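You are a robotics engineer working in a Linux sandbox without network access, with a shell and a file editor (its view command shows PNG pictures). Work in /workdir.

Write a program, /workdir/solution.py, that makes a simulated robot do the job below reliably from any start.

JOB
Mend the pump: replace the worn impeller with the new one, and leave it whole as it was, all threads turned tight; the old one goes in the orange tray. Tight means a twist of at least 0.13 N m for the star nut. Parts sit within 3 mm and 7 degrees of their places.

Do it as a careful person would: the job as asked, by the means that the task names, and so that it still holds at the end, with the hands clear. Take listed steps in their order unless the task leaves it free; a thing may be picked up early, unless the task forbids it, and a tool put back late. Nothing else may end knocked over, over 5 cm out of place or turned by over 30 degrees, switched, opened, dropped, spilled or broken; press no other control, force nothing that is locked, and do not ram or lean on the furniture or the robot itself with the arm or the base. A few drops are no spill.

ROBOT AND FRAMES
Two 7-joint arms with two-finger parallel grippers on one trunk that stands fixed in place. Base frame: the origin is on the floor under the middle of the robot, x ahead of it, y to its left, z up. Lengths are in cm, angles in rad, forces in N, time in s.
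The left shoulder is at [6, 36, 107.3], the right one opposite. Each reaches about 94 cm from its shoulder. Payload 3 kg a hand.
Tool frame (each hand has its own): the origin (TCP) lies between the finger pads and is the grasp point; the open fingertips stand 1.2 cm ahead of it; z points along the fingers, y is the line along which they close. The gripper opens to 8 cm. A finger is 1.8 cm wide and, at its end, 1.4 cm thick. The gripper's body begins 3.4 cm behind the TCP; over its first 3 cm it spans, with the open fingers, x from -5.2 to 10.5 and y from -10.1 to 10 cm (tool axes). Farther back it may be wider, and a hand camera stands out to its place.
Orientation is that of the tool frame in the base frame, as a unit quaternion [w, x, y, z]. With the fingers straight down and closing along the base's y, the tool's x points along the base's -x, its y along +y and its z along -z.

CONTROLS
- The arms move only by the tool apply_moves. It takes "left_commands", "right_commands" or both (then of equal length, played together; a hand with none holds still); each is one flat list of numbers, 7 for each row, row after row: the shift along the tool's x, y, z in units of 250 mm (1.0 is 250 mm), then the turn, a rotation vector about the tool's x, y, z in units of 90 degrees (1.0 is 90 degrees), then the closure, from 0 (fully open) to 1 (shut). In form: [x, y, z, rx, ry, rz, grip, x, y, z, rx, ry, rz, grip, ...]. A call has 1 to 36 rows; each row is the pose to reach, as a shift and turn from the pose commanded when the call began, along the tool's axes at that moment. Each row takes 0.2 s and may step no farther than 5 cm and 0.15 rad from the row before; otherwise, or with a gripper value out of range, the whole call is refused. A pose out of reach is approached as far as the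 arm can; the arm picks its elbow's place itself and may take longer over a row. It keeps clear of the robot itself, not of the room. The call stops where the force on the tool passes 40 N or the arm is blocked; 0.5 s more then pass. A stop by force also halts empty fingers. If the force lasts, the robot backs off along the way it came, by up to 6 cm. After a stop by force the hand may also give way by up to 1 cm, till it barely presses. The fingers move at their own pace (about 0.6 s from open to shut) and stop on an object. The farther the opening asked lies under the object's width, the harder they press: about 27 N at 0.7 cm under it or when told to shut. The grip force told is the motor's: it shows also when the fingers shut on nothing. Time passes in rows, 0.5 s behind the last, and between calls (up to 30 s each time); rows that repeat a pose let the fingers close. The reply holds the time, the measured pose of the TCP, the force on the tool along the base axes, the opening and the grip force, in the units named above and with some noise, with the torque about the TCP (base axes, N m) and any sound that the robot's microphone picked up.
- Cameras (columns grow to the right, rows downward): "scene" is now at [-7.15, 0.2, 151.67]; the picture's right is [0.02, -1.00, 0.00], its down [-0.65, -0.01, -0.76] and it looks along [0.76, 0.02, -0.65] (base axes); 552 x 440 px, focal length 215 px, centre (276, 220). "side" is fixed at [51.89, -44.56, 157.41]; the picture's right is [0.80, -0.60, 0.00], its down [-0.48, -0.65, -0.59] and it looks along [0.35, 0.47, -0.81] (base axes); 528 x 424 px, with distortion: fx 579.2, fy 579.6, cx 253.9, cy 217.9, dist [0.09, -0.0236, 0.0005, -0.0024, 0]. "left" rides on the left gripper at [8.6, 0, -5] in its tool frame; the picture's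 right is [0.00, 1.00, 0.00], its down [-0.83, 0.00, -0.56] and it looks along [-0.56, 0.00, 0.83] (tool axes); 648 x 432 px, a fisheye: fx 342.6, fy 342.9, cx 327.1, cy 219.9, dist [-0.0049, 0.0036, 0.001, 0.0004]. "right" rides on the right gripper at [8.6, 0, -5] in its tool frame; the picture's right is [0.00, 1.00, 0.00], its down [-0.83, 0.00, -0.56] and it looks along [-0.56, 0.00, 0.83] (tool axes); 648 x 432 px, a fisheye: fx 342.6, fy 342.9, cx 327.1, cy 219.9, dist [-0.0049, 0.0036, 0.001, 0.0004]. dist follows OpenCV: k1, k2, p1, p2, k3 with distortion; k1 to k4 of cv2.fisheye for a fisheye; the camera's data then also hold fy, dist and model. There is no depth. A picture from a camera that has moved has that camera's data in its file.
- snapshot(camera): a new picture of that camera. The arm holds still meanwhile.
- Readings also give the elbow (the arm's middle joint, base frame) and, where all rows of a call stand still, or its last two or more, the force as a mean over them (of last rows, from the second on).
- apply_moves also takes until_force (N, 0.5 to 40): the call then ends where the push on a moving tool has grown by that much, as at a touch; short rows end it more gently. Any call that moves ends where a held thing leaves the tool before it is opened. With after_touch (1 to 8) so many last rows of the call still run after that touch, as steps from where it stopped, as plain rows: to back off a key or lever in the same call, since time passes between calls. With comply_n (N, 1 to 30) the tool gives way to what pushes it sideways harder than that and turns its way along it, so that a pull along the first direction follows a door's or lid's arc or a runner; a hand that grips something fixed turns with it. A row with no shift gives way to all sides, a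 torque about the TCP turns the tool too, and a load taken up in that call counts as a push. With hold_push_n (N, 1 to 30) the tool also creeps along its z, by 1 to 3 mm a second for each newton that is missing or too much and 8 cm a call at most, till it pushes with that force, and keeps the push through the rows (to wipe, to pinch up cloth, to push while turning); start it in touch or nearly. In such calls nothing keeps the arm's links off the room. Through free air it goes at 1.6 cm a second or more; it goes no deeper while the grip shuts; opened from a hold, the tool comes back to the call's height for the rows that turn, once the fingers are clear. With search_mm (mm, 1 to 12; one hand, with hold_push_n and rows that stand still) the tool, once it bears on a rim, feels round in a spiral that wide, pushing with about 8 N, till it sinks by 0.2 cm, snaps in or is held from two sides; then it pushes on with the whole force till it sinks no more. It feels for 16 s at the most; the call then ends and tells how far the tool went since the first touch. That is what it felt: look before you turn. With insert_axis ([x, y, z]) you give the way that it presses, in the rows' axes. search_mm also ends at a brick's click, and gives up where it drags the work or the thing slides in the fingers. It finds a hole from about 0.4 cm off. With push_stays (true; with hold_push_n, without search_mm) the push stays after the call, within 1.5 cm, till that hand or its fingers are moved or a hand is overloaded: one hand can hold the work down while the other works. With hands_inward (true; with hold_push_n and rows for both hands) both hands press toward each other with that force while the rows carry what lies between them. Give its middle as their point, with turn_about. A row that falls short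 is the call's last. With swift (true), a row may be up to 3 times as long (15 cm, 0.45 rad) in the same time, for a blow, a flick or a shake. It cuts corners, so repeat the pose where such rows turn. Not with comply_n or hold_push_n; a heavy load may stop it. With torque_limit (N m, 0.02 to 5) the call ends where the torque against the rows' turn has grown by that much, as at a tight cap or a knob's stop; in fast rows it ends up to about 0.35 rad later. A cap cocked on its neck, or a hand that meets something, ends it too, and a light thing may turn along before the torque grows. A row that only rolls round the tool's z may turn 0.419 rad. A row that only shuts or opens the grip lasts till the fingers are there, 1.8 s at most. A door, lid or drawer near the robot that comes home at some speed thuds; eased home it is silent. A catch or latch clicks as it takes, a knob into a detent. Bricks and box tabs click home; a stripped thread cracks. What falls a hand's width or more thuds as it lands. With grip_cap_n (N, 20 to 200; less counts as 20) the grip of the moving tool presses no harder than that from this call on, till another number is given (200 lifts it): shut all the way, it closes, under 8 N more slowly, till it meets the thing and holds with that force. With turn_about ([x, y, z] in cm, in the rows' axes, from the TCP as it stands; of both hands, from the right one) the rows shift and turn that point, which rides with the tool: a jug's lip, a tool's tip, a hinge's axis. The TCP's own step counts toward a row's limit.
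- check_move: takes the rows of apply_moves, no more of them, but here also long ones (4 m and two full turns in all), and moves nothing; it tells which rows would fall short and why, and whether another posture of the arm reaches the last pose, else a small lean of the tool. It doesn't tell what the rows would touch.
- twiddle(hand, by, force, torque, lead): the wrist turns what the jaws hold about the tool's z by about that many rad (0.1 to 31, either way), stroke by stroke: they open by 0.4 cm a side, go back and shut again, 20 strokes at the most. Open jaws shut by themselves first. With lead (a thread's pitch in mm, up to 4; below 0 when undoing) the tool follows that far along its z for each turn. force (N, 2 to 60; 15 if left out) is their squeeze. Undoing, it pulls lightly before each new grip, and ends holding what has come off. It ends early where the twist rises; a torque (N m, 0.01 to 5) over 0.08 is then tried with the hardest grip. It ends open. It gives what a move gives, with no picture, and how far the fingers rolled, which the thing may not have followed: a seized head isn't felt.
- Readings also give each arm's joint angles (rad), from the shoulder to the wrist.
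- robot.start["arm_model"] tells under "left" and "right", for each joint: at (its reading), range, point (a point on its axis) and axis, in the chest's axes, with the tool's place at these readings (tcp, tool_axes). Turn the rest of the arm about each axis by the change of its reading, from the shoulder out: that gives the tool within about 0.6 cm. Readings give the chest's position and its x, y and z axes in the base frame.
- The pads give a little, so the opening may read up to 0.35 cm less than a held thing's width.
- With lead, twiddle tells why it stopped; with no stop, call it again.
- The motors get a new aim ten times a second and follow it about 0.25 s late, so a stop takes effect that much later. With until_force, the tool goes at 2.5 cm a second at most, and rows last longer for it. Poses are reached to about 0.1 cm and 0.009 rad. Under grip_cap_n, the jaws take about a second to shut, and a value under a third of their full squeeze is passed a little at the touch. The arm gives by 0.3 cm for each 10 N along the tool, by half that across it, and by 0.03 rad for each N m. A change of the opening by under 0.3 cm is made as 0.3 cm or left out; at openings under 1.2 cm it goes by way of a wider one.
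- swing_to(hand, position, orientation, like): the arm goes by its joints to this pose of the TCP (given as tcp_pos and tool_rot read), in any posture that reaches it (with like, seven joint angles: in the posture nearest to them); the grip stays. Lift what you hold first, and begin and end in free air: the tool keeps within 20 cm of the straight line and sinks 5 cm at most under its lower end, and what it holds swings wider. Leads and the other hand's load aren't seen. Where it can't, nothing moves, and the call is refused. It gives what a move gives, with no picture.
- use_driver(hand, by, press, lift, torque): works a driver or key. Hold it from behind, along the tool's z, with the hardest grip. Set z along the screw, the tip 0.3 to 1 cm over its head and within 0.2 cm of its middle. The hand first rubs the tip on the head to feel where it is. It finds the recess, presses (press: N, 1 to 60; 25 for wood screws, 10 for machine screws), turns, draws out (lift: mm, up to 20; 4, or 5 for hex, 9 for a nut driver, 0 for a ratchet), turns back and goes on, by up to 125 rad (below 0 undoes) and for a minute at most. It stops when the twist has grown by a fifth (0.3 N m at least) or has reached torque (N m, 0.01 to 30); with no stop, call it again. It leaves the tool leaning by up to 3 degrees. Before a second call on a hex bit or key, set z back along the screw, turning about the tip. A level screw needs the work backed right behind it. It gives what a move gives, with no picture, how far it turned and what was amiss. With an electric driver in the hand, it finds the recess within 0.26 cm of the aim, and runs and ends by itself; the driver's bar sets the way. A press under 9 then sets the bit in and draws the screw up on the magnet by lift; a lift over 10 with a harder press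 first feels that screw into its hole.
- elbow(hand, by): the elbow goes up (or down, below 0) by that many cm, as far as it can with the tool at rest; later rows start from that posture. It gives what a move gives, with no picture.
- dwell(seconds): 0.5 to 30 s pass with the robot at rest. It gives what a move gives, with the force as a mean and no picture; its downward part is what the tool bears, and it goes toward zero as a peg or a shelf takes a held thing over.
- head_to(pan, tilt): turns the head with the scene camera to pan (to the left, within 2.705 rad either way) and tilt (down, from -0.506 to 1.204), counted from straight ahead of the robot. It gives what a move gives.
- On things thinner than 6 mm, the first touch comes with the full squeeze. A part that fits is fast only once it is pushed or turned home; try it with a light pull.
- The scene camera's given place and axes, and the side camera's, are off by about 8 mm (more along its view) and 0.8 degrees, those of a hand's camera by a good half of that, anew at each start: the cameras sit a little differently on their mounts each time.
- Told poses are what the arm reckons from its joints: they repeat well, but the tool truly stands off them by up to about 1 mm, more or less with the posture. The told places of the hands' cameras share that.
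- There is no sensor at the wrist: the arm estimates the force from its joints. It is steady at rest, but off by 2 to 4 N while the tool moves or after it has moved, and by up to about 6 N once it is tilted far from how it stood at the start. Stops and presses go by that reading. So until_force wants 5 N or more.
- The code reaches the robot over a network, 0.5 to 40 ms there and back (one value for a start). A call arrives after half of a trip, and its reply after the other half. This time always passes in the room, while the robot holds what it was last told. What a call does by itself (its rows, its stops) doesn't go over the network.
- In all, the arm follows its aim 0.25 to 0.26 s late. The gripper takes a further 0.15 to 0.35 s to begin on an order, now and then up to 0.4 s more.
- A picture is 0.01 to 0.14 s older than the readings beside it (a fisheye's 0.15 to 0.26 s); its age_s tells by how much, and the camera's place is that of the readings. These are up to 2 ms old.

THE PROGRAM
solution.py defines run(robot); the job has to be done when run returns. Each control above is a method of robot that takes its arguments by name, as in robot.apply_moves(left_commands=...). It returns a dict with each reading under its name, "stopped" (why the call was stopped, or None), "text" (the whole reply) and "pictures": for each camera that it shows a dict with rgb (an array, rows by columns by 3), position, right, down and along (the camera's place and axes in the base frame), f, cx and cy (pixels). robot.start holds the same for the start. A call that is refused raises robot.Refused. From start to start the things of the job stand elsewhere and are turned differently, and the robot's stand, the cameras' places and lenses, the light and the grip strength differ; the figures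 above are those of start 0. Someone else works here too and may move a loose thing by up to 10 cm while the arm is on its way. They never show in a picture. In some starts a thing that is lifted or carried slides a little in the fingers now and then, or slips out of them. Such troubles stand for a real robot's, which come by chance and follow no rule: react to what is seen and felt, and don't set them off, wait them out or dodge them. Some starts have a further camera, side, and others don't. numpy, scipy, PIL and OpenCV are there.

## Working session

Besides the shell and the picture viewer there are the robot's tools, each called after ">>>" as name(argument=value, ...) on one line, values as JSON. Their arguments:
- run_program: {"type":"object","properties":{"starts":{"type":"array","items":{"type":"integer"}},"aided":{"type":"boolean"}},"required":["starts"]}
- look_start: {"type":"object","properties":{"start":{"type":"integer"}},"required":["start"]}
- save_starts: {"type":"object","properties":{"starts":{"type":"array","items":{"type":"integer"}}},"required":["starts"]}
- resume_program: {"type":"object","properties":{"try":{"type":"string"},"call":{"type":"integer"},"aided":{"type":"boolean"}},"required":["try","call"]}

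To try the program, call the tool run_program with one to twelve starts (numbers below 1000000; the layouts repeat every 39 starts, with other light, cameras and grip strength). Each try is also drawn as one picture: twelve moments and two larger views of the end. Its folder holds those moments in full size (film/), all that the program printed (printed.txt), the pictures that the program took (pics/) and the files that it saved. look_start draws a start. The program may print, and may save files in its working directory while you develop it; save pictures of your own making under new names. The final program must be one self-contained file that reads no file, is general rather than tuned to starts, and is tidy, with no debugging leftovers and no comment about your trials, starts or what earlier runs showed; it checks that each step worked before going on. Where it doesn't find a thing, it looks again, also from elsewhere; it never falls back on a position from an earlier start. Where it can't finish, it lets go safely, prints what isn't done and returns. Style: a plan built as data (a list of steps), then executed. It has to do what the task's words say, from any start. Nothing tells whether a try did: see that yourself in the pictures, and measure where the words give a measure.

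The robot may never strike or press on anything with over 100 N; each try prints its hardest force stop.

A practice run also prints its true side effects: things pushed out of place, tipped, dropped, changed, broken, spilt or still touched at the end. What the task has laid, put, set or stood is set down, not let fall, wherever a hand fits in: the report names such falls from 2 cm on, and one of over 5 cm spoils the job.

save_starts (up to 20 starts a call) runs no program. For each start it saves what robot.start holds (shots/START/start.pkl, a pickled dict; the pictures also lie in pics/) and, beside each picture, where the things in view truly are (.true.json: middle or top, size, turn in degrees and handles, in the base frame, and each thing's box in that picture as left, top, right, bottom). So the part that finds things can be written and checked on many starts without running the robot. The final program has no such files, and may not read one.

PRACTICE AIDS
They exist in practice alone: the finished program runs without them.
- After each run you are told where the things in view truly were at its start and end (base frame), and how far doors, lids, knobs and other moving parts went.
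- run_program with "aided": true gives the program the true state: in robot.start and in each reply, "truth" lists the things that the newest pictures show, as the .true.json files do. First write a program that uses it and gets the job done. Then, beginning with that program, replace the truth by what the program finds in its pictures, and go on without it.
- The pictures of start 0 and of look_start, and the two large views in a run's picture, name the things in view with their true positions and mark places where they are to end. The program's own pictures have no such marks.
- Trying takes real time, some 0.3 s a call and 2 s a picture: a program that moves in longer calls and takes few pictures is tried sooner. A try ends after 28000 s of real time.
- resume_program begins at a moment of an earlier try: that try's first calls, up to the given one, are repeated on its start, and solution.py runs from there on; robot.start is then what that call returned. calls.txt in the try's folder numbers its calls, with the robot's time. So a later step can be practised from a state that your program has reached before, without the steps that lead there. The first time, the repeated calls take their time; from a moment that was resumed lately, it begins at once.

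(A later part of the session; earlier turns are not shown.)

```bash
cd /workdir; cat dev/src/e_hand.py dev/src/f_plan.py dev/hook.py dev/f.sh dev/rp.py dev/ed.py dev/build.sh dev/x1.py dev/x2.py
```

```text
# ------------------------------------------------------------------- a hand

class Hand:
    """One arm with its gripper and camera."""

    def __init__(self, robot, side):
        self.robot, self.side = robot, side
        start = robot.start
        self.shoulder = (np.array(start["arm_model"][side]["point"][0]) @ start["chest axes"]
                         + start["chest position"])
        self.outward = 1 if side == "left" else -1
        self.rest = downward(self.shoulder + (39, 2 * self.outward, -2))
        self.heard = ""
        self.read(start)
        self.eye = apply(invert(self.tool), start["pictures"][side]["position"])
        self.opening = self.gap
        self.mount, self.calibrated = np.eye(4), False
        self.load, self.firm = None, True

    def read(self, reply):
        position, (w, x, y, z), self.gap, (_, _, self.upthrust), (_, _, self.twist) = (
            reply[f"{self.side}_{key}"]
            for key in ("tcp_pos", "tool_rot", "finger_gap", "force", "torque"))
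        self.tool = pose(position, Rotation.from_quat((x, y, z, w)).as_matrix())
        self.stopped = reply["stopped"]
        self.heard += "".join(line for line in reply["text"].splitlines() if line.startswith("heard"))

    def bearing(self, frame):
        """The heading from the shoulder to a pose."""
        x, y, _ = frame[:3, 3] - self.shoulder
        return math.atan2(y, x)

    def middle_roll(self, frame):
        """The tool's heading there with the wrist in the middle of its range."""
        return self.bearing(frame) - self.outward * radians(45)

    def roll(self, tool):
        """The tool's heading, counted the way the wrist can go."""
        middle = self.middle_roll(tool)
        return middle + wrap(heading(tool) - middle)

    def overreach(self, tool):
        """How much too far the wrist would be from the shoulder."""
        axis = tool[:3, 2]
        wrist = tool[:3, 3] - 20.7 * axis - self.shoulder
        along = wrist @ axis
        return math.hypot(np.linalg.norm(wrist - along * axis) - 8.8, along) - 70.8

    def reaches(self, tool, spare=0.0):
        return (self.overreach(tool) < -spare
                and abs(self.roll(tool) - self.middle_roll(tool)) < radians(145))

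    def within_reach(self, tool):
        """The pose, drawn toward the shoulder as far as it has to be."""
        bearing = self.bearing(tool)
        excess = max(self.overreach(tool) - 0.3, 0)
        return shifted(tool, -excess * np.array([math.cos(bearing), math.sin(bearing), 0]))

    def holds(self, kind):
        return self.opening == 0 and kind.width - 0.45 < self.gap < kind.width + 0.35

    def shape(self):
        """All that moves with the tool, with room for empty fingers to open."""
        if self.load:
            return hand_shape(self.load.kind.width) + placed(self.load.kind.shape, self.load.frame)
        return [box((-1.1, 1.1), (-6.4, 6.4), (-3.4, 1.2))] + hand_shape(0)[4:]

    def line(self, start, goal, step):
        """Tool poses at most a step apart from start to goal."""
        first, last = self.roll(start), self.roll(goal)
        lean = turned(start, -first)[:3, :3]
        change = rotvec(lean.T @ turned(goal, -last)[:3, :3])
        way = goal[:3, 3] - start[:3, 3]
        count = 1 + int(max(np.linalg.norm(way) / step,
                            (abs(last - first) + np.linalg.norm(change)) / 0.13))
        return [self.within_reach(turned(pose(start[:3, 3] + part * way, lean @ spin(part * change)),
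                                         first + part * (last - first)))
                for part in np.arange(1, count + 1) / count]

    def play(self, rows, **options):
        """Run rows of (pose from the tool as it stands, opening); False if they were stopped."""
        numbers = [[*step[:3, 3] / 25, *rotvec(step[:3, :3]) / radians(90), 1 - min(opening, 8) / 8]
                   for step, opening in rows]
        commands = {f"{self.side}_commands": np.ravel(numbers).tolist()}
        self.read(self.robot.apply_moves(**commands, **options))
        self.opening = rows[-1][1]
        if self.load and not self.holds(self.load.kind):
            name, self.load = self.load.kind.name, None
            raise Trouble(f"the {name} has slipped out of the fingers")
        return not self.stopped

    def follow(self, path, **options):
        """Go through tool poses; False if it was stopped."""
        return all(self.play([(invert(self.tool) @ tool, self.opening) for tool in path[at:at + 20]],
                             **options) for at in range(0, len(path), 20))

    def move(self, *goals):
        """Go through free air by straight lines, and come to rest."""
        step = 1.0 if self.load else 3.5
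        path = sum((self.line(*leg, step) for leg in zip((self.tool, *goals), goals)), [])
        for _ in range(2):
            if not self.follow(path + [goals[-1]] * 2):
                raise Trouble(f"the {self.side} hand was stopped: {self.stopped}")
            if np.linalg.norm(self.tool[:3, 3] - goals[-1][:3, 3]) < 0.5:
                return
            path = self.line(self.tool, goals[-1], step)
        raise Trouble(f"the {self.side} hand fell short")

    def feel(self, goal, step, force=6):
        """Go straight toward a pose until something resists; gives the way that is left."""
        self.follow(self.line(self.tool, goal, step), until_force=force)
        return np.linalg.norm(goal[:3, 3] - self.tool[:3, 3])

    def jaws(self, opening):
        self.play([(np.eye(4), opening)])

    def turn(self, angle, count):
        """Steps that turn the tool about the upright line through its TCP."""
        axis = UP @ self.tool[:3, :3]
        return [pose(rotation=spin(axis * angle * part / count)) for part in range(count + 1)]

    def look(self):
        picture = self.robot.snapshot(camera=self.side)["pictures"][self.side]
        fingers = placed(hand_shape(round(self.gap, 1))[:4], self.tool)
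        return View(picture, self.mount).behind(fingers, 5)


# -------------------------------------------------- choosing poses and routes

HOVER = 4.0
PLAY = 0.9
STROKE_OPENING = 2.45
NOTCH = radians(6)
YAWS = np.radians(np.arange(-180, 180, 10))
PITCHES = np.radians((0, 11, -11, 22, -22, 27, -33))

# A grip is a pitch and the least room that the hand must keep from other things.
GRIPS = [(pitch, 0.25) for pitch in PITCHES]
CRAMPED_GRIPS = [(STEEP, 0.25)] + [(pitch, 0.05) for pitch in (STEEP, *PITCHES)]


def ranked(bench, hand, tools, kind, but=None, spare=0.0, least=0.25):
    """Those of the tool poses that the hand can take, the roomiest and easiest first."""
    tools = [tool for tool in tools if hand.reaches(tool, spare)]
    if not tools:
        return []
    points, shape = bench.obstacles(but), hand_shape(kind.width + PLAY, tip=0.9)
    rooms = [bench.room(placed(shape, tool), points, 0.15) for tool in tools]
    merits = [(min(room, 1.2) - 0.25 * abs(hand.roll(tool) - hand.bearing(tool))
               - 0.15 * abs(hand.roll(tool) - hand.roll(hand.tool)), tool)
              for room, tool in zip(rooms, tools) if room > least]
    return [tool for _, tool in sorted(merits, key=lambda pair: -pair[0])]


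def underfoot(load, tip):
    """The level frame, in the tool's, on which a held part stands when tipped by an angle."""
    frame = pose(load.frame[:3, 3], spin((0, tip, 0)) @ load.frame[:3, :3])
    lowest = hull(placed(load.kind.shape, invert(frame) @ load.frame))[:, 2].min()
    return frame @ pose((0, 0, min(lowest, 0)))


def placing(bench, hand, load, targets, but=None, spare=0.0):
    """The best tool pose that stands a held part on the first target where it can, or None."""
    for tip, target in itertools.product(load.kind.tips, targets):
        hold = invert(underfoot(load, tip))
        turns = [0] if load.kind.period else YAWS - heading(target @ hold)
        tools = [turned(target, turn) @ hold for turn in turns]
        for tool in ranked(bench, hand, tools, load.kind, but, spare):
            return tool
    return None


def picking(bench, hand, thing, targets, grips=GRIPS):
    """The least leaning grasp that sees a thing and can take it to a target, or None.

    Some reach and some tipping are kept in reserve for when the target is seen from close by.
    """
    kind, frame = thing.kind, bench.where(thing)
    others = placed(bench.pump_shape(but=thing), bench.pump)
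    top = apply(frame, [(0, 0, kind.ledge + 1.6)])
    for pitch, least in grips:
        tools = [grasp(kind, frame, yaw, pitch) for yaw in YAWS]
        tools = [tool for tool in ranked(bench, hand, tools, kind, thing, least=least)
                 if not hidden(others, top, apply(raised(tool, HOVER), hand.eye))[0]]
        wary = replace(kind, tips=[tip for tip in kind.tips if abs(tip) <= abs(pitch)])
        for tool in tools if kind.period else tools[:1]:
            load = Thing(wary, invert(tool) @ frame)
            if placing(bench, hand, load, targets, thing, spare=0.3) is not None:
                return tool
    return None


def stroke(bench, hand, nut, way):
    """The tool pose where a wide stroke on a nut ends, and the turn back to its start.

    way is 1 to undo the nut and -1 to do it up.
    """
    frame = raised(bench.pump @ nut.slot.seat, 0.15)
    points, shape = bench.obstacles(nut), hand_shape(STROKE_OPENING)
    yaws = (round(hand.middle_roll(frame) / NOTCH) + np.arange(-24, 25)) * NOTCH
    strokes = []
    for pitch in PITCHES[:6]:
        tools = [grasp(NUT, frame, yaw, pitch) for yaw in yaws[::-way]]
        free = [hand.reaches(tool) and bench.room(placed(shape, tool), points, 0.15) > 0.2
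                for tool in tools]
        for last, tool in enumerate(tools):
            notches = len(list(itertools.takewhile(bool, free[last:last + 17]))) - 1
            merit = notches - 4 * abs(pitch) - 0.2 * abs(hand.roll(tool) - hand.roll(hand.tool))
            strokes.append((merit, notches, tool))
        if max(notches for _, notches, _ in strokes) >= 14:
            break
    _, notches, tool = max(strokes, key=lambda found: found[0])
    if notches < 10:
        raise Trouble("there is no room to turn the nut")
    return tool, -way * notches * NOTCH


def route(bench, hand, goal):
    """The two poses between which the hand crosses, as low as is safe, to a goal."""
    points, shape = bench.obstacles(), hand.shape()
    lowest = bench.level + (0 if hand.load else 7)
    for height in np.arange(lowest, bench.level + 32, 1.0):
        start, end = (raised(tool, max(height - tool[2, 3], 0)) for tool in (hand.tool, goal))
        if all(bench.room(placed(shape, tool), points, 0.7) > 0.7
               for tool in [start, end] + hand.line(start, end, 1.5)):
            return start, end
    raise Trouble("there is no way past the things on the board")




# ======================================================================= DEV HOOK
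import pickle as _pk, time as _tm, traceback as _tb, builtins as _bi, sys as _sy
cv2.setNumThreads(1)
_LOG=[]; _NOW=[0.0]; _PIC=[0]; _TRUTH=[[]]; _T0=_tm.time()
_dbg=open('debug.txt','w')
def _d(*a): _bi.print('%7.1f'%_NOW[0],*a,file=_dbg); _dbg.flush()
def print(*a):
    _d('##',*a)
    if a[0].startswith(('  trouble','Not done')): _bi.print('%.0f'%_NOW[0],_STEP[0],*a)
    elif not a[0].startswith(' '): _STEP[0]=a[0]
_STEP=['']
def _r(x,n=2): return np.round(np.asarray(x,float),n).tolist()
class _Spy:
    def __init__(s,robot): s._r=robot; s.start=robot.start; s.Refused=robot.Refused
    def __getattr__(s,name):
        f=getattr(s._r,name)
        def g(**kw):
            r=f(**kw); e=dict(name=name,truth=r.get('truth'),t=r.get('time_s',_NOW[0]),step=_STEP[0]); _NOW[0]=e['t']
            if r.get('truth'): _TRUTH[0]=r['truth']
            for k in r:
                if k.endswith(('tcp_pos','tool_rot','finger_gap','_force','torque','angles')): e[k]=r[k]
            if name=='snapshot':
                e['pic']=dict(r['pictures'][kw['camera']]); _d('pic',len(_LOG)+1)
                e['pic']['rgb']=cv2.imencode('.png',e['pic']['rgb'])[1]; e['state']=_state()
            if name=='apply_moves':
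                h='left' if 'left_commands' in kw else 'right'; R=Rotation.from_quat(np.roll(r[h+'_tool_rot'],-1)).as_matrix()
                heard=[l for l in r['text'].split('\n') if l.startswith('heard')]
                _d('  %d %s n%d'%(len(_LOG)+1,h[0],len(kw[h+'_commands'])//7),_r(r[h+'_tcp_pos']),'yaw %.0f lean %.0f'%(math.degrees(heading(R)),math.degrees(math.acos(min(1,-R[2,2])))),'gap',r[h+'_finger_gap'],'F',_r(r[h+'_force'],1),{k:v for k,v in kw.items() if not k.endswith(('commands','axis'))} or '',r['stopped'] or '',*heard)
                e['stopped']=r['stopped']; e['heard']=heard; e['kw']=kw
                if 'search_mm' in kw: _d('      ',r['text'][-420:].replace('\n',' | '))
            _LOG.append(e); return r
        return g
_JOB=[None]
def _state():
    j=_JOB[0]; b=j.bench
    th=lambda t: t and (t.kind.name,t.frame.copy(),SLOTS.index(t.slot) if t.slot else None)
    return dict(level=b.level,pump=b.pump,board=b.board and (b.board.frame,b.board.half),things=[th(t) for t in b.things],
                hands=[dict(tool=h.tool,gap=h.gap,opening=h.opening,mount=h.mount,cal=h.calibrated,load=th(h.load),firm=h.firm) for h in j.hands])
_init=Job.__init__
def _ji(self,robot): _init(self,robot); _JOB[0]=self
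Job.__init__=_ji
_fit=fit
def fit(sightings,frames,spread,slide=0):
    x,sh=_fit(sightings,frames,spread,slide)
    f=_sy._getframe(1); who=f.f_code.co_name
    if who=='fit_standing': who=f.f_back.f_code.co_name
    _d('    fit',who,_r(x[:9],3),_r(sh)); return x,sh
_upd=Bench.update; _LAST=['']
def _u(self,*a,**k):
    _upd(self,*a,**k); s=' '.join('%s(%.0f,%.0f)'%(t.kind.name[:4],*t.frame[:2,3]) for t in self.things if not t.slot)
    if s!=_LAST[0]: _d('    things',s)
    _LAST[0]=s
Bench.update=_u
_run=run
def run(robot):
    try: _run(_Spy(robot))
    except Exception: _bi.print(_tb.format_exc()[-900:]); _d(_tb.format_exc())
    finally:
        _pk.dump(dict(log=_LOG,start={k:v for k,v in robot.start.items() if k!='pictures'},state=_state()),open('log.pkl','wb'))
        _bi.print('end t=%.0f real=%.0f cpu=%.0f rss=%d'%(_NOW[0],_tm.time()-_T0,_tm.process_time(),__import__('resource').getrusage(0).ru_maxrss//1024))
#!/bin/bash
# f.sh run from to [grep -v pattern]
awk -v a=$2 -v b=$3 '$1>=a && $1<=b' /workdir/runs/$1/debug.txt | sed 's/ lean 0//; s/stopped in row \([0-9]*\) ([a-z]* hand): the force on the tool changed.*/STOP\1/; s/stopped in row \([0-9]*\) ([a-z]* hand): the torque grew.*/TORQUE\1/; s/{.swift.: True, .torque_limit.: 0.3}/SW/; s/{.until_force.: \([0-9]*\)}/UF\1/' | grep -vE "${4:- pic }" | cut -c1-${5:-150}
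import glob,pickle,sys,time,os
for _f in sorted(glob.glob('/workdir/dev/src/*.py')): exec(compile(open(_f).read(),_f,'exec'))
cv2.setNumThreads(1)
KN={k.name:k for k in KINDS}
def load(run): return pickle.load(open(f'/workdir/runs/{run}/log.pkl','rb'))
def bench_of(st):
    b=Bench(); b.level=st['level']; b.pump=st['pump']
    if st['board'] is not None: b.board=Prism(-1,0,half=st['board'][1],frame=st['board'][0])
    b.things=[Thing(KN[n],f.copy(),None if s is None else SLOTS[s]) for n,f,s in st['things']]
    return b
def side_of(e):
    p=np.array(e['pic']['position']); return int(np.argmin([np.linalg.norm(h['tool'][:3,3]-p) for h in e['state']['hands']]))
def view_of(e,mount=None):
    pic=dict(e['pic']); pic['rgb']=cv2.imdecode(pic['rgb'],1); h=e['state']['hands'][side_of(e)]
    v=View(pic,h['mount'] if mount is None else mount).behind(placed(hand_shape(round(h['gap'],1))[:4],h['tool']),5)
    return v,h
def draw(v,shapes,img=None,z=1,col=(0,255,0)):
    img=cv2.resize(v.rgb.astype(np.uint8),None,fx=z,fy=z,interpolation=cv2.INTER_CUBIC) if img is None else img
    for shape,frame in shapes:
        s=Sighting(v,shape); px=s.outline(invert(v.camera)@frame)
        for p in px: cv2.circle(img,tuple(np.round((p+.5)*z-.5).astype(int)),0 if z<2 else 1,col,-1)
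    return img
def save(name,img): cv2.imwrite('/workdir/dev/'+name,img[...,::-1])
def tile(ims,n):
    h=max(i.shape[0] for i in ims); w=max(i.shape[1] for i in ims)
    ims=[np.pad(i,((0,h-i.shape[0]),(0,w-i.shape[1]),(0,0))) for i in ims]
    while len(ims)%n: ims.append(ims[0]*0)
    return np.vstack([np.hstack(ims[i:i+n]) for i in range(0,len(ims),n)])
def sub(f,a,b,n=1):
    p='/workdir/dev/src/'+f; s=open(p).read()
    assert s.count(a)==n,(f,a,s.count(a)); open(p,'w').write(s.replace(a,b))
def between(f,a,b,new):
    p='/workdir/dev/src/'+f; s=open(p).read()
    i=s.index(a); j=s.index(b,i); open(p,'w').write(s[:i]+new+s[j:])
#!/bin/bash
cd /workdir; cat dev/src/*.py > solution.py; [ "$1" = clean ] || cat dev/hook.py >> solution.py; [ -n "$2" ] && cat $2 >> solution.py; python3 -m py_compile solution.py && wc -l solution.py

def _test(robot):
    robot.start["pictures"]={s:robot._r.snapshot(camera=s)["pictures"][s] for s in ("left","right")}
    job=Job(robot); hand=job.left; tool=hand.tool; back=radians(96)
    def nuts(): return [(int(t['yaw']),t['foot_top_z'][1]) for t in _TRUTH[0] if t['name']=='star nut' and np.linalg.norm(np.array(t['centre'])-hand.tool[:3,3])<2.5], [t['yaw'] for t in _TRUTH[0] if t['name']=='pump housing']
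    hand.look()
    def quick(n,**o):
        for k in range(n):
            hand.move(tool); steps=hand.turn(back,4); t0=_NOW[0]
            rows = ([(step, STROKE_OPENING) for step in steps[1:]] + [(step, 1.2) for step in steps[::-1]] + [(steps[0], STROKE_OPENING)])
            hand.play(rows*3,swift=True,**o); _bi.print('quick %.1f s'%(_NOW[0]-t0),nuts(),hand.stopped)
    def slow(**o):
        hand.move(turned(tool, back)); step = hand.turn(-NOTCH, 1)[1]
        hand.play([(step, STROKE_OPENING)],**o); idle=hand.twist; hand.jaws(0); T=[];G=[]; gf=_LOG[-1]['left_grasp_force']
        for _ in range(15):
            hand.play([(step,0)]); T.append(hand.twist); G.append(hand.gap)
        hand.jaws(STROKE_OPENING); base=(idle+hand.twist)/2
        _bi.print('slow gf',gf,_LOG[-2]['left_grasp_force'],nuts(),'T',[round(100*(t-base)) for t in T],'gap',[round(100*g-190) for g in G])
    quick(9); slow(); slow(); quick(3); slow(); slow(grip_cap_n=32); slow(grip_cap_n=200); _bi.print(repr(hand.heard))
_run=_test


def _strand(job):
    bench, hand = job.bench, job.left
    k=int(abs(job.robot.start['left_tcp_pos'][0])*100)
    S=[(-1.2,5.7),(1.6,5.4),(-7.5,2.4),(-7.6,-1.0),(-2.0,5.8)]; S=S[k%5:]+S[:k%5]
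    nut=job.find(NUT)
    spots=[raised(bench.pump@pose((*s,0)),-FLANGE) for s in S]
    job.pick(hand,nut,spots,[(STEEP,0.25)])
    t=job.set_down(hand,lambda:spots); _bi.print('stranded at',(t.frame[:2,3]-bench.pump[:2,3]).round(1))
_pk0=Job.pick
def _pick(self,hand,thing,targets,grips=GRIPS):
    _pk0(self,hand,thing,targets,grips); _bi.print('%.0f picked'%_NOW[0],hand.side,'cramped' if grips is not GRIPS else '','lean %.0f'%math.degrees(math.acos(min(1,-hand.tool[2,2]))))
Job.pick=_pick
PLAN[:]=PLAN[:5]+[('strand',_strand),('put on nut',Job.put_on,NUT_SLOTS[0])]
```

```bash
cd /workdir; dev/f.sh 027_start231 540 680 " pic " 190
```

```text
  542.8   210 l n7 [79.54, -11.01, 81.73] yaw 160 lean 32 gap 1.57 F [1.2, -1.7, -1.9]  
  542.8     fit measure_load [0.01, -0.022, -0.035, 0.0, -0.001, 0.009] [0.75]
  542.8     things oran(81,-14) hous(68,30) new (68,17) keep(64,6) star(64,12) star(74,20) star(73,24)
  542.8     fit locate [-0.037, -0.022, -0.0, -0.001] [0.83]
  544.7   212 l n3 [79.43, -11.04, 81.74] yaw 160 lean 32 gap 1.57 F [1.4, -0.9, -1.3]  
  546.5   213 l n6 [79.54, -11.06, 79.24] yaw 160 lean 33 gap 1.57 F [0.3, -1.7, -0.7] UF6 
  548.9   214 l n11 [79.6, -11.04, 78.59] yaw 160 lean 33 gap 1.57 F [-1.1, -1.4, -0.3] UF6 STOP9
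  550.3   215 l n1 [79.5, -11.05, 78.6] yaw 160 lean 33 gap 2.48 F [0.5, -1.4, -0.5]  
  551.6   216 l n4 [79.46, -11.04, 82.56] yaw 160 lean 33 gap 2.48 F [0.0, -1.2, -1.7]  
  551.6     things oran(81,-14) hous(68,30) new (68,17) worn(80,-11) keep(64,6) star(64,12) star(74,20) star(73,24)
  551.6 ## put on the new impeller
  557.4   218 l n20 [72.49, 6.39, 86.1] yaw -88 lean 12 gap 2.48 F [1.0, 0.2, 0.0]  
  561.0   219 l n15 [68.51, 17.13, 81.66] yaw -20 gap 2.48 F [0.4, -0.6, -0.2]  
  561.0     fit locate [-0.03, 0.002, -0.0, -0.0] [0.83]
  563.0   221 l n3 [68.51, 17.13, 81.68] yaw -20 gap 2.48 F [0.3, -0.5, -0.2]  
  565.4   222 l n9 [68.35, 17.12, 77.64] yaw -20 gap 2.48 F [0.3, -0.7, 2.4] UF8 
  566.5   223 l n3 [68.36, 17.12, 77.66] yaw -20 gap 2.48 F [0.4, -0.7, 2.3]  
  567.6   224 l n1 [68.44, 17.11, 77.66] yaw -20 gap 1.55 F [-0.6, -0.5, 0.8]  
  568.9   225 l n4 [68.42, 17.12, 79.16] yaw -20 gap 1.55 F [-0.1, -0.8, -0.5]  
  574.0   226 l n20 [75.14, 8.08, 87.12] yaw -4 gap 1.55 F [-0.1, 0.3, 0.6]  
  575.9   227 l n7 [76.94, 5.84, 85.77] yaw 0 gap 1.55 F [1.5, -0.5, -1.2]  
  575.9     fit measure_load [0.007, -0.04, -0.022, 0.0, 0.003, -0.0] [0.89]
  575.9     things oran(81,-14) hous(68,30) worn(80,-11) keep(64,6) star(74,20) star(73,24) star(64,12)
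  575.9     fit refit_pump [0.066, 0.039, 0.012, 0.001] [0.79]
  578.1   229 l n3 [76.9, 5.96, 85.78] yaw 0 gap 1.55 F [1.8, -0.9, 0.2]  
  582.8   230 l n20 [76.95, 5.9, 82.2] yaw 0 gap 1.55 F [1.0, 0.4, 1.6] UF6 STOP20
  583.9   231 l n1 [76.95, 5.89, 82.18] yaw 0 gap 2.55 F [1.6, 0.2, 0.7]  
  585.3   232 l n4 [76.95, 5.9, 86.18] yaw 0 gap 2.55 F [0.5, -0.4, -0.8]  
  585.3     fit refit_pump [-0.008, -0.009, -0.0, 0.0] [0.78]
  585.3     fit in_its_slot [-0.012, -0.016, 0.016, -0.0] [0.84]
  585.3 ## press on the keeper
  589.3   234 l n7 [63.61, 6.34, 80.74] yaw -20 gap 2.25 F [1.3, -0.2, 0.8]  
  590.1   235 l n1 [63.61, 6.34, 80.75] yaw -20 gap 2.25 F [1.3, -0.1, 0.9]  
  590.1     things oran(81,-14) hous(68,30) worn(80,-11) keep(64,6) star(74,20) star(64,12) star(73,24)
  590.1     fit locate [-0.018, 0.011, -0.0, 0.0] [0.99]
  592.1   237 l n3 [63.72, 6.24, 80.65] yaw -20 gap 2.25 F [1.2, -0.1, 0.8]  
  594.2   238 l n8 [63.64, 6.23, 76.63] yaw -20 gap 2.25 F [1.5, -0.8, 1.7] UF8 
  595.4   239 l n3 [63.64, 6.24, 76.64] yaw -20 gap 2.25 F [1.1, -1.2, 1.6]  
  596.5   240 l n1 [63.6, 6.34, 76.67] yaw -20 gap 1.27 F [0.9, -1.9, 0.4]  
  597.8   241 l n4 [63.64, 6.26, 78.22] yaw -20 gap 1.27 F [0.6, -1.0, -2.0]  
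  602.7   242 l n20 [76.8, 5.84, 84.73] yaw -20 gap 1.27 F [-0.3, 0.5, -0.4]  
  602.7     fit measure_load [-0.007, -0.018, -0.052, 0.0, -0.001, 0.0] [1.0]
  602.7     things oran(81,-14) hous(68,30) worn(80,-11) star(74,20) star(64,12) star(73,24)
  602.7     fit refit_pump [-0.002, -0.008, -0.003, -0.002] [0.82]
  605.0   244 l n3 [76.9, 5.96, 84.73] yaw -20 gap 1.27 F [0.4, 0.0, -1.1]  
  607.2   245 l n10 [76.88, 5.87, 83.72] yaw -20 gap 1.27 F [-0.3, -1.0, 0.2] UF6 STOP8
  608.5   246 l n5 [76.87, 5.88, 83.7] yaw -20 gap 1.27 F [0.3, -0.9, 1.7] UF8 STOP4
  612.6   247 l n2 [76.81, 5.99, 83.2] yaw -20 lean 1 gap 1.27 F [1.4, -0.6, 2.7] {'hold_push_n': 6, 'search_mm': 2} stopped in row 2 (left hand): it sank and bears again, or is held from tw
  612.6        0.8, -37.5, 139.2] | left joints allow a turn about the tool's z of: [4.014, -2.269] | the left tool went since the first touch: [-0.08, 0.1, -0.51] | chest position: [-0.01, 
  615.9   248 l n15 [76.85, 5.97, 83.21] yaw -20 lean 1 gap 1.27 F [-1.5, 0.7, 5.2] UF23 STOP14
  619.5   249 l n15 [76.93, 5.93, 83.2] yaw -20 gap 1.27 F [-10.1, 7.4, 26.1] UF30 
  621.3   250 l n6 [76.83, 5.91, 83.24] yaw -20 gap 1.27 F [0.2, 3.9, -1.5]  
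  622.6   251 l n4 [76.84, 5.84, 84.81] yaw -20 gap 1.27 F [0.7, -0.4, -7.3]  
  622.6     fit measure_load [-0.002, -0.021, -0.044, 0.0, -0.001, 0.001] [0.97]
  622.6     fit is_shadow [0.141, 0.138, 0.0, 0.0] [0.58]
  622.6     things oran(81,-14) hous(68,30) star(74,20) star(84,10) star(64,12)
  622.6     fit refit_pump [0.057, -0.14, 0.249, -0.004] [0.29]
  622.6     fit refit_pump [0.571, -0.608, 0.638, -0.039] [0.31]
  622.6     fit refit_pump [0.61, -0.521, 0.519, -0.025] [0.35]
  622.6     fit refit_pump [0.586, -0.585, 0.609, -0.021] [0.35]
  622.6     fit refit_pump [0.657, -0.593, 0.531, -0.011] [0.28]
  622.6     fit refit_pump [0.548, -0.493, 0.617, -0.012] [0.36]
  622.6     fit refit_pump [0.689, -0.596, 0.503, -0.013] [0.32]
  622.6     fit refit_pump [0.589, -0.549, 0.644, -0.003] [0.35]
  622.6     fit refit_pump [0.713, -0.615, 0.476, -0.025] [0.3]
  622.6     fit refit_pump [0.568, -0.517, 0.609, 0.002] [0.36]
  622.6 ##   trouble: the pump does not look as it should
  634.8   253 l n20 [69.88, 16.8, 83.22] yaw -20 lean 1 gap 1.27 F [-5.8, 2.7, 12.7]  
  635.7   254 l n5 [70.11, 16.75, 83.03] yaw -20 lean 1 gap 1.27 F [-1.1, 0.7, -1.2]  stopped in row 3 (left hand): the force on the tool passed its limit at 44 N (the readings are from afte
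  635.7 ##   trouble: the left hand was stopped: stopped in row 3 (left hand): the force on the tool passed its limit at 44 N (the readings are from after the stop); the commanded pose is no
  637.6   255 l n8 [70.24, 16.75, 83.06] yaw -20 lean 1 gap 1.3 F [-4.0, 0.7, 2.6]  stopped in row 6 (left hand): the force on the tool passed its limit at 40 N (the readings are from after 
  637.6 ##   trouble: the left hand was stopped: stopped in row 6 (left hand): the force on the tool passed its limit at 40 N (the readings are from after the stop); the commanded pose is no
  639.5   256 l n8 [70.28, 16.76, 83.07] yaw -20 lean 1 gap 1.3 F [-3.5, 0.0, 3.2]  stopped in row 5 (left hand): the force on the tool passed its limit at 53 N (the readings are from after 
  639.5 ##   trouble: the left hand was stopped: stopped in row 5 (left hand): the force on the tool passed its limit at 53 N (the readings are from after the stop); the commanded pose is no
  641.2   257 l n8 [70.29, 16.75, 83.05] yaw -20 lean 1 gap 1.3 F [-4.8, 0.2, 4.1]  stopped in row 5 (left hand): the force on the tool passed its limit at 56 N (the readings are from after 
  641.2 ##   trouble: the left hand was stopped: stopped in row 5 (left hand): the force on the tool passed its limit at 56 N (the readings are from after the stop); the commanded pose is no
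  643.0   258 l n8 [70.33, 16.76, 82.94] yaw -20 lean 2 gap 1.3 F [-3.8, -0.5, 2.9]  stopped in row 5 (left hand): the force on the tool passed its limit at 56 N (the readings are from after
  643.0 ##   trouble: the left hand was stopped: stopped in row 5 (left hand): the force on the tool passed its limit at 56 N (the readings are from after the stop); the commanded pose is no
  643.0 ## Not done: press on the keeper; put on the housing; screw on star nut 1; screw on star nut 2; screw on star nut 3; go over star nut 1 again; go over star nut 2 again; go over star 
  644.9   259 l n8 [70.38, 16.77, 82.92] yaw -20 lean 2 gap 1.3 F [-3.5, 0.8, 4.0]  stopped in row 5 (left hand): the force on the tool passed its limit at 52 N (the readings are from after 
  644.9 ##   trouble: the left hand was stopped: stopped in row 5 (left hand): the force on the tool passed its limit at 52 N (the readings are from after the stop); the commanded pose is no
```

```bash
cd /workdir; grep -n "" runs/027_start231/debug.txt | awk -F: '$2>=605 && $2<=623' | grep -v "fit " | cut -c1-600; echo; grep -h "heard" runs/02[4-7]*/debug.txt | sed 's/.*heard/heard/' | sed 's/[0-9.]\+/N/g' | sort | uniq -c; echo; grep -h "snap" runs/0[12]*/debug.txt | sed 's/stopped in.*heard/.. heard/' | cut -c1-170 | tail -60
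```

```text
     35 heard: pop
     35 heard: snap
      1 heard: snap | stopped in row N (left hand): it sank and bears again, or is held from two sides; the commanded pose is now the measured one
      3 heard: thud

  561.0   240 l n17 [77.08, 10.97, 83.18] yaw -20 lean 0 gap 1.29 F [-0.7, 0.7, 4.3] {'until_force': 23} .. heard: snap
  559.8   236 l n16 [76.95, 10.82, 83.1] yaw -20 lean 0 gap 1.3 F [-8.1, 2.4, 20.4] {'until_force': 23}  heard: snap
  569.8   238 l n16 [77.05, 10.91, 83.08] yaw -20 lean 1 gap 1.28 F [-9.9, 0.1, 20.2] {'until_force': 23}  heard: snap
  554.8   237 l n5 [77.0, 16.06, 83.36] yaw -10 lean 0 gap 1.28 F [-2.1, -1.2, -7.0] {'until_force': 8} .. heard: snap
  582.2   247 l n14 [77.26, 15.99, 82.92] yaw -10 lean 0 gap 1.3 F [-5.8, 1.8, 18.7] {'until_force': 23}  heard: snap
  556.9   236 l n16 [77.1, 10.98, 83.13] yaw -20 lean 0 gap 1.29 F [0.1, -0.7, 1.8] {'until_force': 23} .. heard: snap
  580.8   240 l n16 [77.03, 5.96, 83.21] yaw -20 lean 0 gap 1.27 F [-2.7, 1.8, 1.8] {'until_force': 23} .. heard: snap
  566.8   237 l n16 [76.74, 15.99, 83.28] yaw -10 lean 1 gap 1.29 F [0.7, -1.3, 2.9] {'until_force': 23} .. heard: snap
  564.1   239 l n16 [76.99, 10.97, 83.06] yaw -20 lean 1 gap 1.29 F [-8.1, 1.6, 19.7] {'until_force': 23}  heard: snap
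  558.8   237 l n15 [77.01, 10.94, 82.88] yaw -20 lean 1 gap 1.29 F [-5.5, 3.3, 19.3] {'until_force': 23}  heard: snap
  566.5   238 l n15 [77.07, 5.92, 83.07] yaw -20 lean 0 gap 1.3 F [-5.8, 4.0, 18.4] {'until_force': 23}  heard: snap
  591.2   243 l n15 [76.96, 0.96, 83.05] yaw -30 lean 0 gap 1.3 F [-1.8, 3.8, 3.3] {'until_force': 23} .. heard: snap
  579.2   242 l n16 [77.03, 11.04, 83.03] yaw -20 lean 1 gap 1.29 F [-0.3, 1.0, 0.4] {'until_force': 23} .. heard: snap
  617.7   256 l n16 [76.96, 1.01, 83.08] yaw -20 lean 1 gap 1.3 F [-5.1, 0.8, 2.5] {'until_force': 23} .. heard: snap
  600.8   245 l n16 [81.94, 15.97, 83.06] yaw -10 lean 1 gap 1.3 F [-7.5, 1.8, 20.2] {'until_force': 23}  heard: snap
  592.8   243 l n16 [77.1, 10.94, 83.07] yaw -20 lean 0 gap 1.3 F [-8.5, 4.2, 23.3] {'until_force': 23}  heard: snap
  628.6   259 l n16 [76.99, 1.03, 83.26] yaw -20 lean 0 gap 1.29 F [-2.4, 1.6, 1.6] {'until_force': 23} .. heard: snap
  770.8   341 l n16 [77.12, 16.0, 82.93] yaw -20 lean 0 gap 1.31 F [-2.6, -1.6, 2.1] {'until_force': 23} .. heard: snap
  574.7   243 l n16 [77.02, 11.04, 83.09] yaw -20 lean 1 gap 1.3 F [-7.4, -0.2, 22.1] {'until_force': 23}  heard: snap
  628.1   258 l n16 [82.13, 15.95, 83.14] yaw -10 lean 0 gap 1.29 F [-8.1, 4.0, 19.0] {'until_force': 23}  heard: snap
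  581.3   243 l n16 [77.24, 10.94, 82.94] yaw -20 lean 0 gap 1.32 F [-5.1, 1.7, 18.8] {'until_force': 23}  heard: snap
  623.8   257 l n16 [77.02, 0.94, 83.2] yaw -20 lean 0 gap 1.31 F [-7.7, 3.2, 20.7] {'until_force': 23}  heard: snap
  602.7   247 l n16 [77.0, 6.08, 83.28] yaw -20 lean 0 gap 1.28 F [-0.7, 0.0, 1.9] {'until_force': 23} .. heard: snap
  592.5   245 l n15 [77.0, 6.0, 82.96] yaw -20 lean 1 gap 1.3 F [-8.2, 0.7, 18.8] {'until_force': 23}  heard: snap
  585.1   245 l n16 [77.1, 20.92, 83.02] yaw -10 lean 1 gap 1.32 F [-6.3, 1.2, 19.1] {'until_force': 23}  heard: snap
  593.3   245 l n15 [82.11, 20.93, 83.06] yaw -10 lean 1 gap 1.3 F [-7.9, 1.9, 21.5] {'until_force': 23}  heard: snap
  581.3   243 l n16 [76.95, 11.01, 83.04] yaw -20 lean 0 gap 1.3 F [-6.7, 1.7, 21.5] {'until_force': 23}  heard: snap
  575.4   242 l n16 [77.18, 10.89, 82.93] yaw -20 lean 0 gap 1.32 F [-7.3, 3.0, 19.0] {'until_force': 23}  heard: snap
  598.7   244 l n16 [76.79, 10.91, 83.22] yaw -20 lean 0 gap 1.29 F [-1.7, 0.2, 2.0] {'until_force': 23} .. heard: snap
  589.3   244 l n15 [77.14, 15.85, 82.94] yaw -10 lean 1 gap 1.29 F [1.3, 0.3, 4.0] {'until_force': 23} .. heard: snap
  592.4   244 l n16 [77.05, 10.93, 83.09] yaw -20 lean 1 gap 1.3 F [-8.0, 2.1, 20.1] {'until_force': 23}  heard: snap
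  607.5   252 l n16 [77.01, 5.9, 83.05] yaw -30 lean 0 gap 1.28 F [-8.3, 3.2, 19.8] {'until_force': 23}  heard: snap
  599.4   238 l n16 [81.94, 11.01, 83.3] yaw -20 lean 11 gap 1.3 F [-2.7, 0.0, 1.5] {'until_force': 23} .. heard: snap
  575.9   243 l n15 [76.98, 10.94, 83.19] yaw -20 lean 0 gap 1.29 F [-0.9, -1.3, -1.1] {'until_force': 23} .. heard: snap
  602.3   246 l n16 [77.01, 5.96, 83.04] yaw -20 lean 0 gap 1.29 F [-4.0, 2.5, 1.9] {'until_force': 23} .. heard: snap
  582.9   243 l n16 [77.12, 15.94, 82.9] yaw -10 lean 0 gap 1.31 F [-3.6, 1.6, 17.6] {'until_force': 23}  heard: snap
  607.6   248 l n16 [77.16, 10.97, 83.08] yaw -20 lean 1 gap 1.29 F [-5.0, 4.2, 21.4] {'until_force': 23}  heard: snap
  652.5   261 l n16 [82.08, 10.87, 83.33] yaw -20 lean 12 gap 1.28 F [-11.2, 3.0, 21.5] {'until_force': 23}  heard: snap
  599.0   245 l n16 [76.86, 10.95, 83.27] yaw -20 lean 0 gap 1.28 F [1.6, 0.7, 1.5] {'until_force': 23} .. heard: snap
  594.2   246 l n16 [77.11, 10.84, 83.2] yaw -20 lean 1 gap 1.28 F [-3.1, 0.7, 4.4] {'until_force': 23} .. heard: snap
  619.9   253 l n16 [76.96, 1.14, 83.21] yaw -30 lean 0 gap 1.27 F [-1.3, -0.2, 1.1] {'until_force': 23} .. heard: snap
  614.1   254 l n15 [76.87, 5.97, 83.05] yaw -20 lean 0 gap 1.31 F [-7.3, 4.9, 20.4] {'until_force': 23}  heard: snap
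  608.3   245 l n16 [82.04, 15.89, 83.12] yaw -10 lean 1 gap 1.29 F [-12.3, 4.2, 23.3] {'until_force': 23}  heard: snap
  603.0   245 l n16 [77.0, 10.95, 83.12] yaw -20 lean 1 gap 1.29 F [-5.0, 1.7, 4.0] {'until_force': 23} .. heard: snap
  675.3   276 l n16 [82.03, 11.02, 83.24] yaw -20 lean 12 gap 1.3 F [-9.6, 4.1, 22.0] {'until_force': 23}  heard: snap
  606.5   247 l n16 [77.01, 1.08, 83.04] yaw -30 lean 0 gap 1.28 F [-5.6, 3.4, 17.4] {'until_force': 23}  heard: snap
  923.8   378 l n17 [77.08, 1.34, 83.37] yaw -20 lean 0 gap 1.27 F [-2.1, 2.8, 0.7] {'until_force': 23} .. heard: snap
  687.4   277 l n16 [81.96, 11.03, 83.22] yaw -19 lean 12 gap 1.3 F [2.7, 1.2, 3.8] {'until_force': 23} .. heard: snap
  618.9   246 l n16 [82.12, 15.91, 82.97] yaw -10 lean 0 gap 1.29 F [-2.8, 1.4, 4.4] {'until_force': 23} .. heard: snap
  625.4   249 l n16 [76.87, 0.91, 82.98] yaw -20 lean 0 gap 1.28 F [-0.7, 2.7, 3.0] {'until_force': 23} .. heard: snap
  613.5   247 l n16 [76.96, 11.04, 83.1] yaw -20 lean 0 gap 1.27 F [1.9, 1.0, -0.1] {'until_force': 23} .. heard: snap
  663.8   264 l n16 [77.13, 0.97, 83.19] yaw -20 lean 12 gap 1.29 F [-7.8, 7.2, 18.0] {'until_force': 23}  heard: snap
  611.2   247 l n16 [77.07, 15.91, 83.13] yaw -20 lean 1 gap 1.29 F [-1.4, -3.0, 2.4] {'until_force': 23} .. heard: snap
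  602.8   247 l n17 [77.03, 10.94, 83.25] yaw -20 lean 0 gap 1.28 F [1.8, 0.3, 4.6] {'until_force': 23} .. heard: snap
  610.1   246 l n16 [81.99, 15.93, 83.23] yaw -10 lean 0 gap 1.28 F [2.5, 0.2, 6.0] {'until_force': 23} .. heard: snap
  733.7   300 l n16 [77.15, 10.9, 83.26] yaw -20 lean 1 gap 1.28 F [2.1, -0.2, 3.6] {'until_force': 23} .. heard: snap
  661.6   263 l n16 [76.9, 1.01, 83.17] yaw -30 lean 1 gap 1.26 F [0.1, -2.8, 2.4] {'until_force': 23} .. heard: snap
  612.6   247 l n2 [76.81, 5.99, 83.2] yaw -20 lean 1 gap 1.27 F [1.4, -0.6, 2.7] {'hold_push_n': 6, 'search_mm': 2} .. heard: snap
  612.6        0.8, -37.5, 139.2] | left joints allow a turn about the tool's z of: [4.014, -2.269] | the left tool went since the first touch: [-0.08, 0.1, -0.51] | ches
  644.9   259 l n8 [70.38, 16.77, 82.92] yaw -20 lean 2 gap 1.3 F [-3.5, 0.8, 4.0]  .. heard: snap
```

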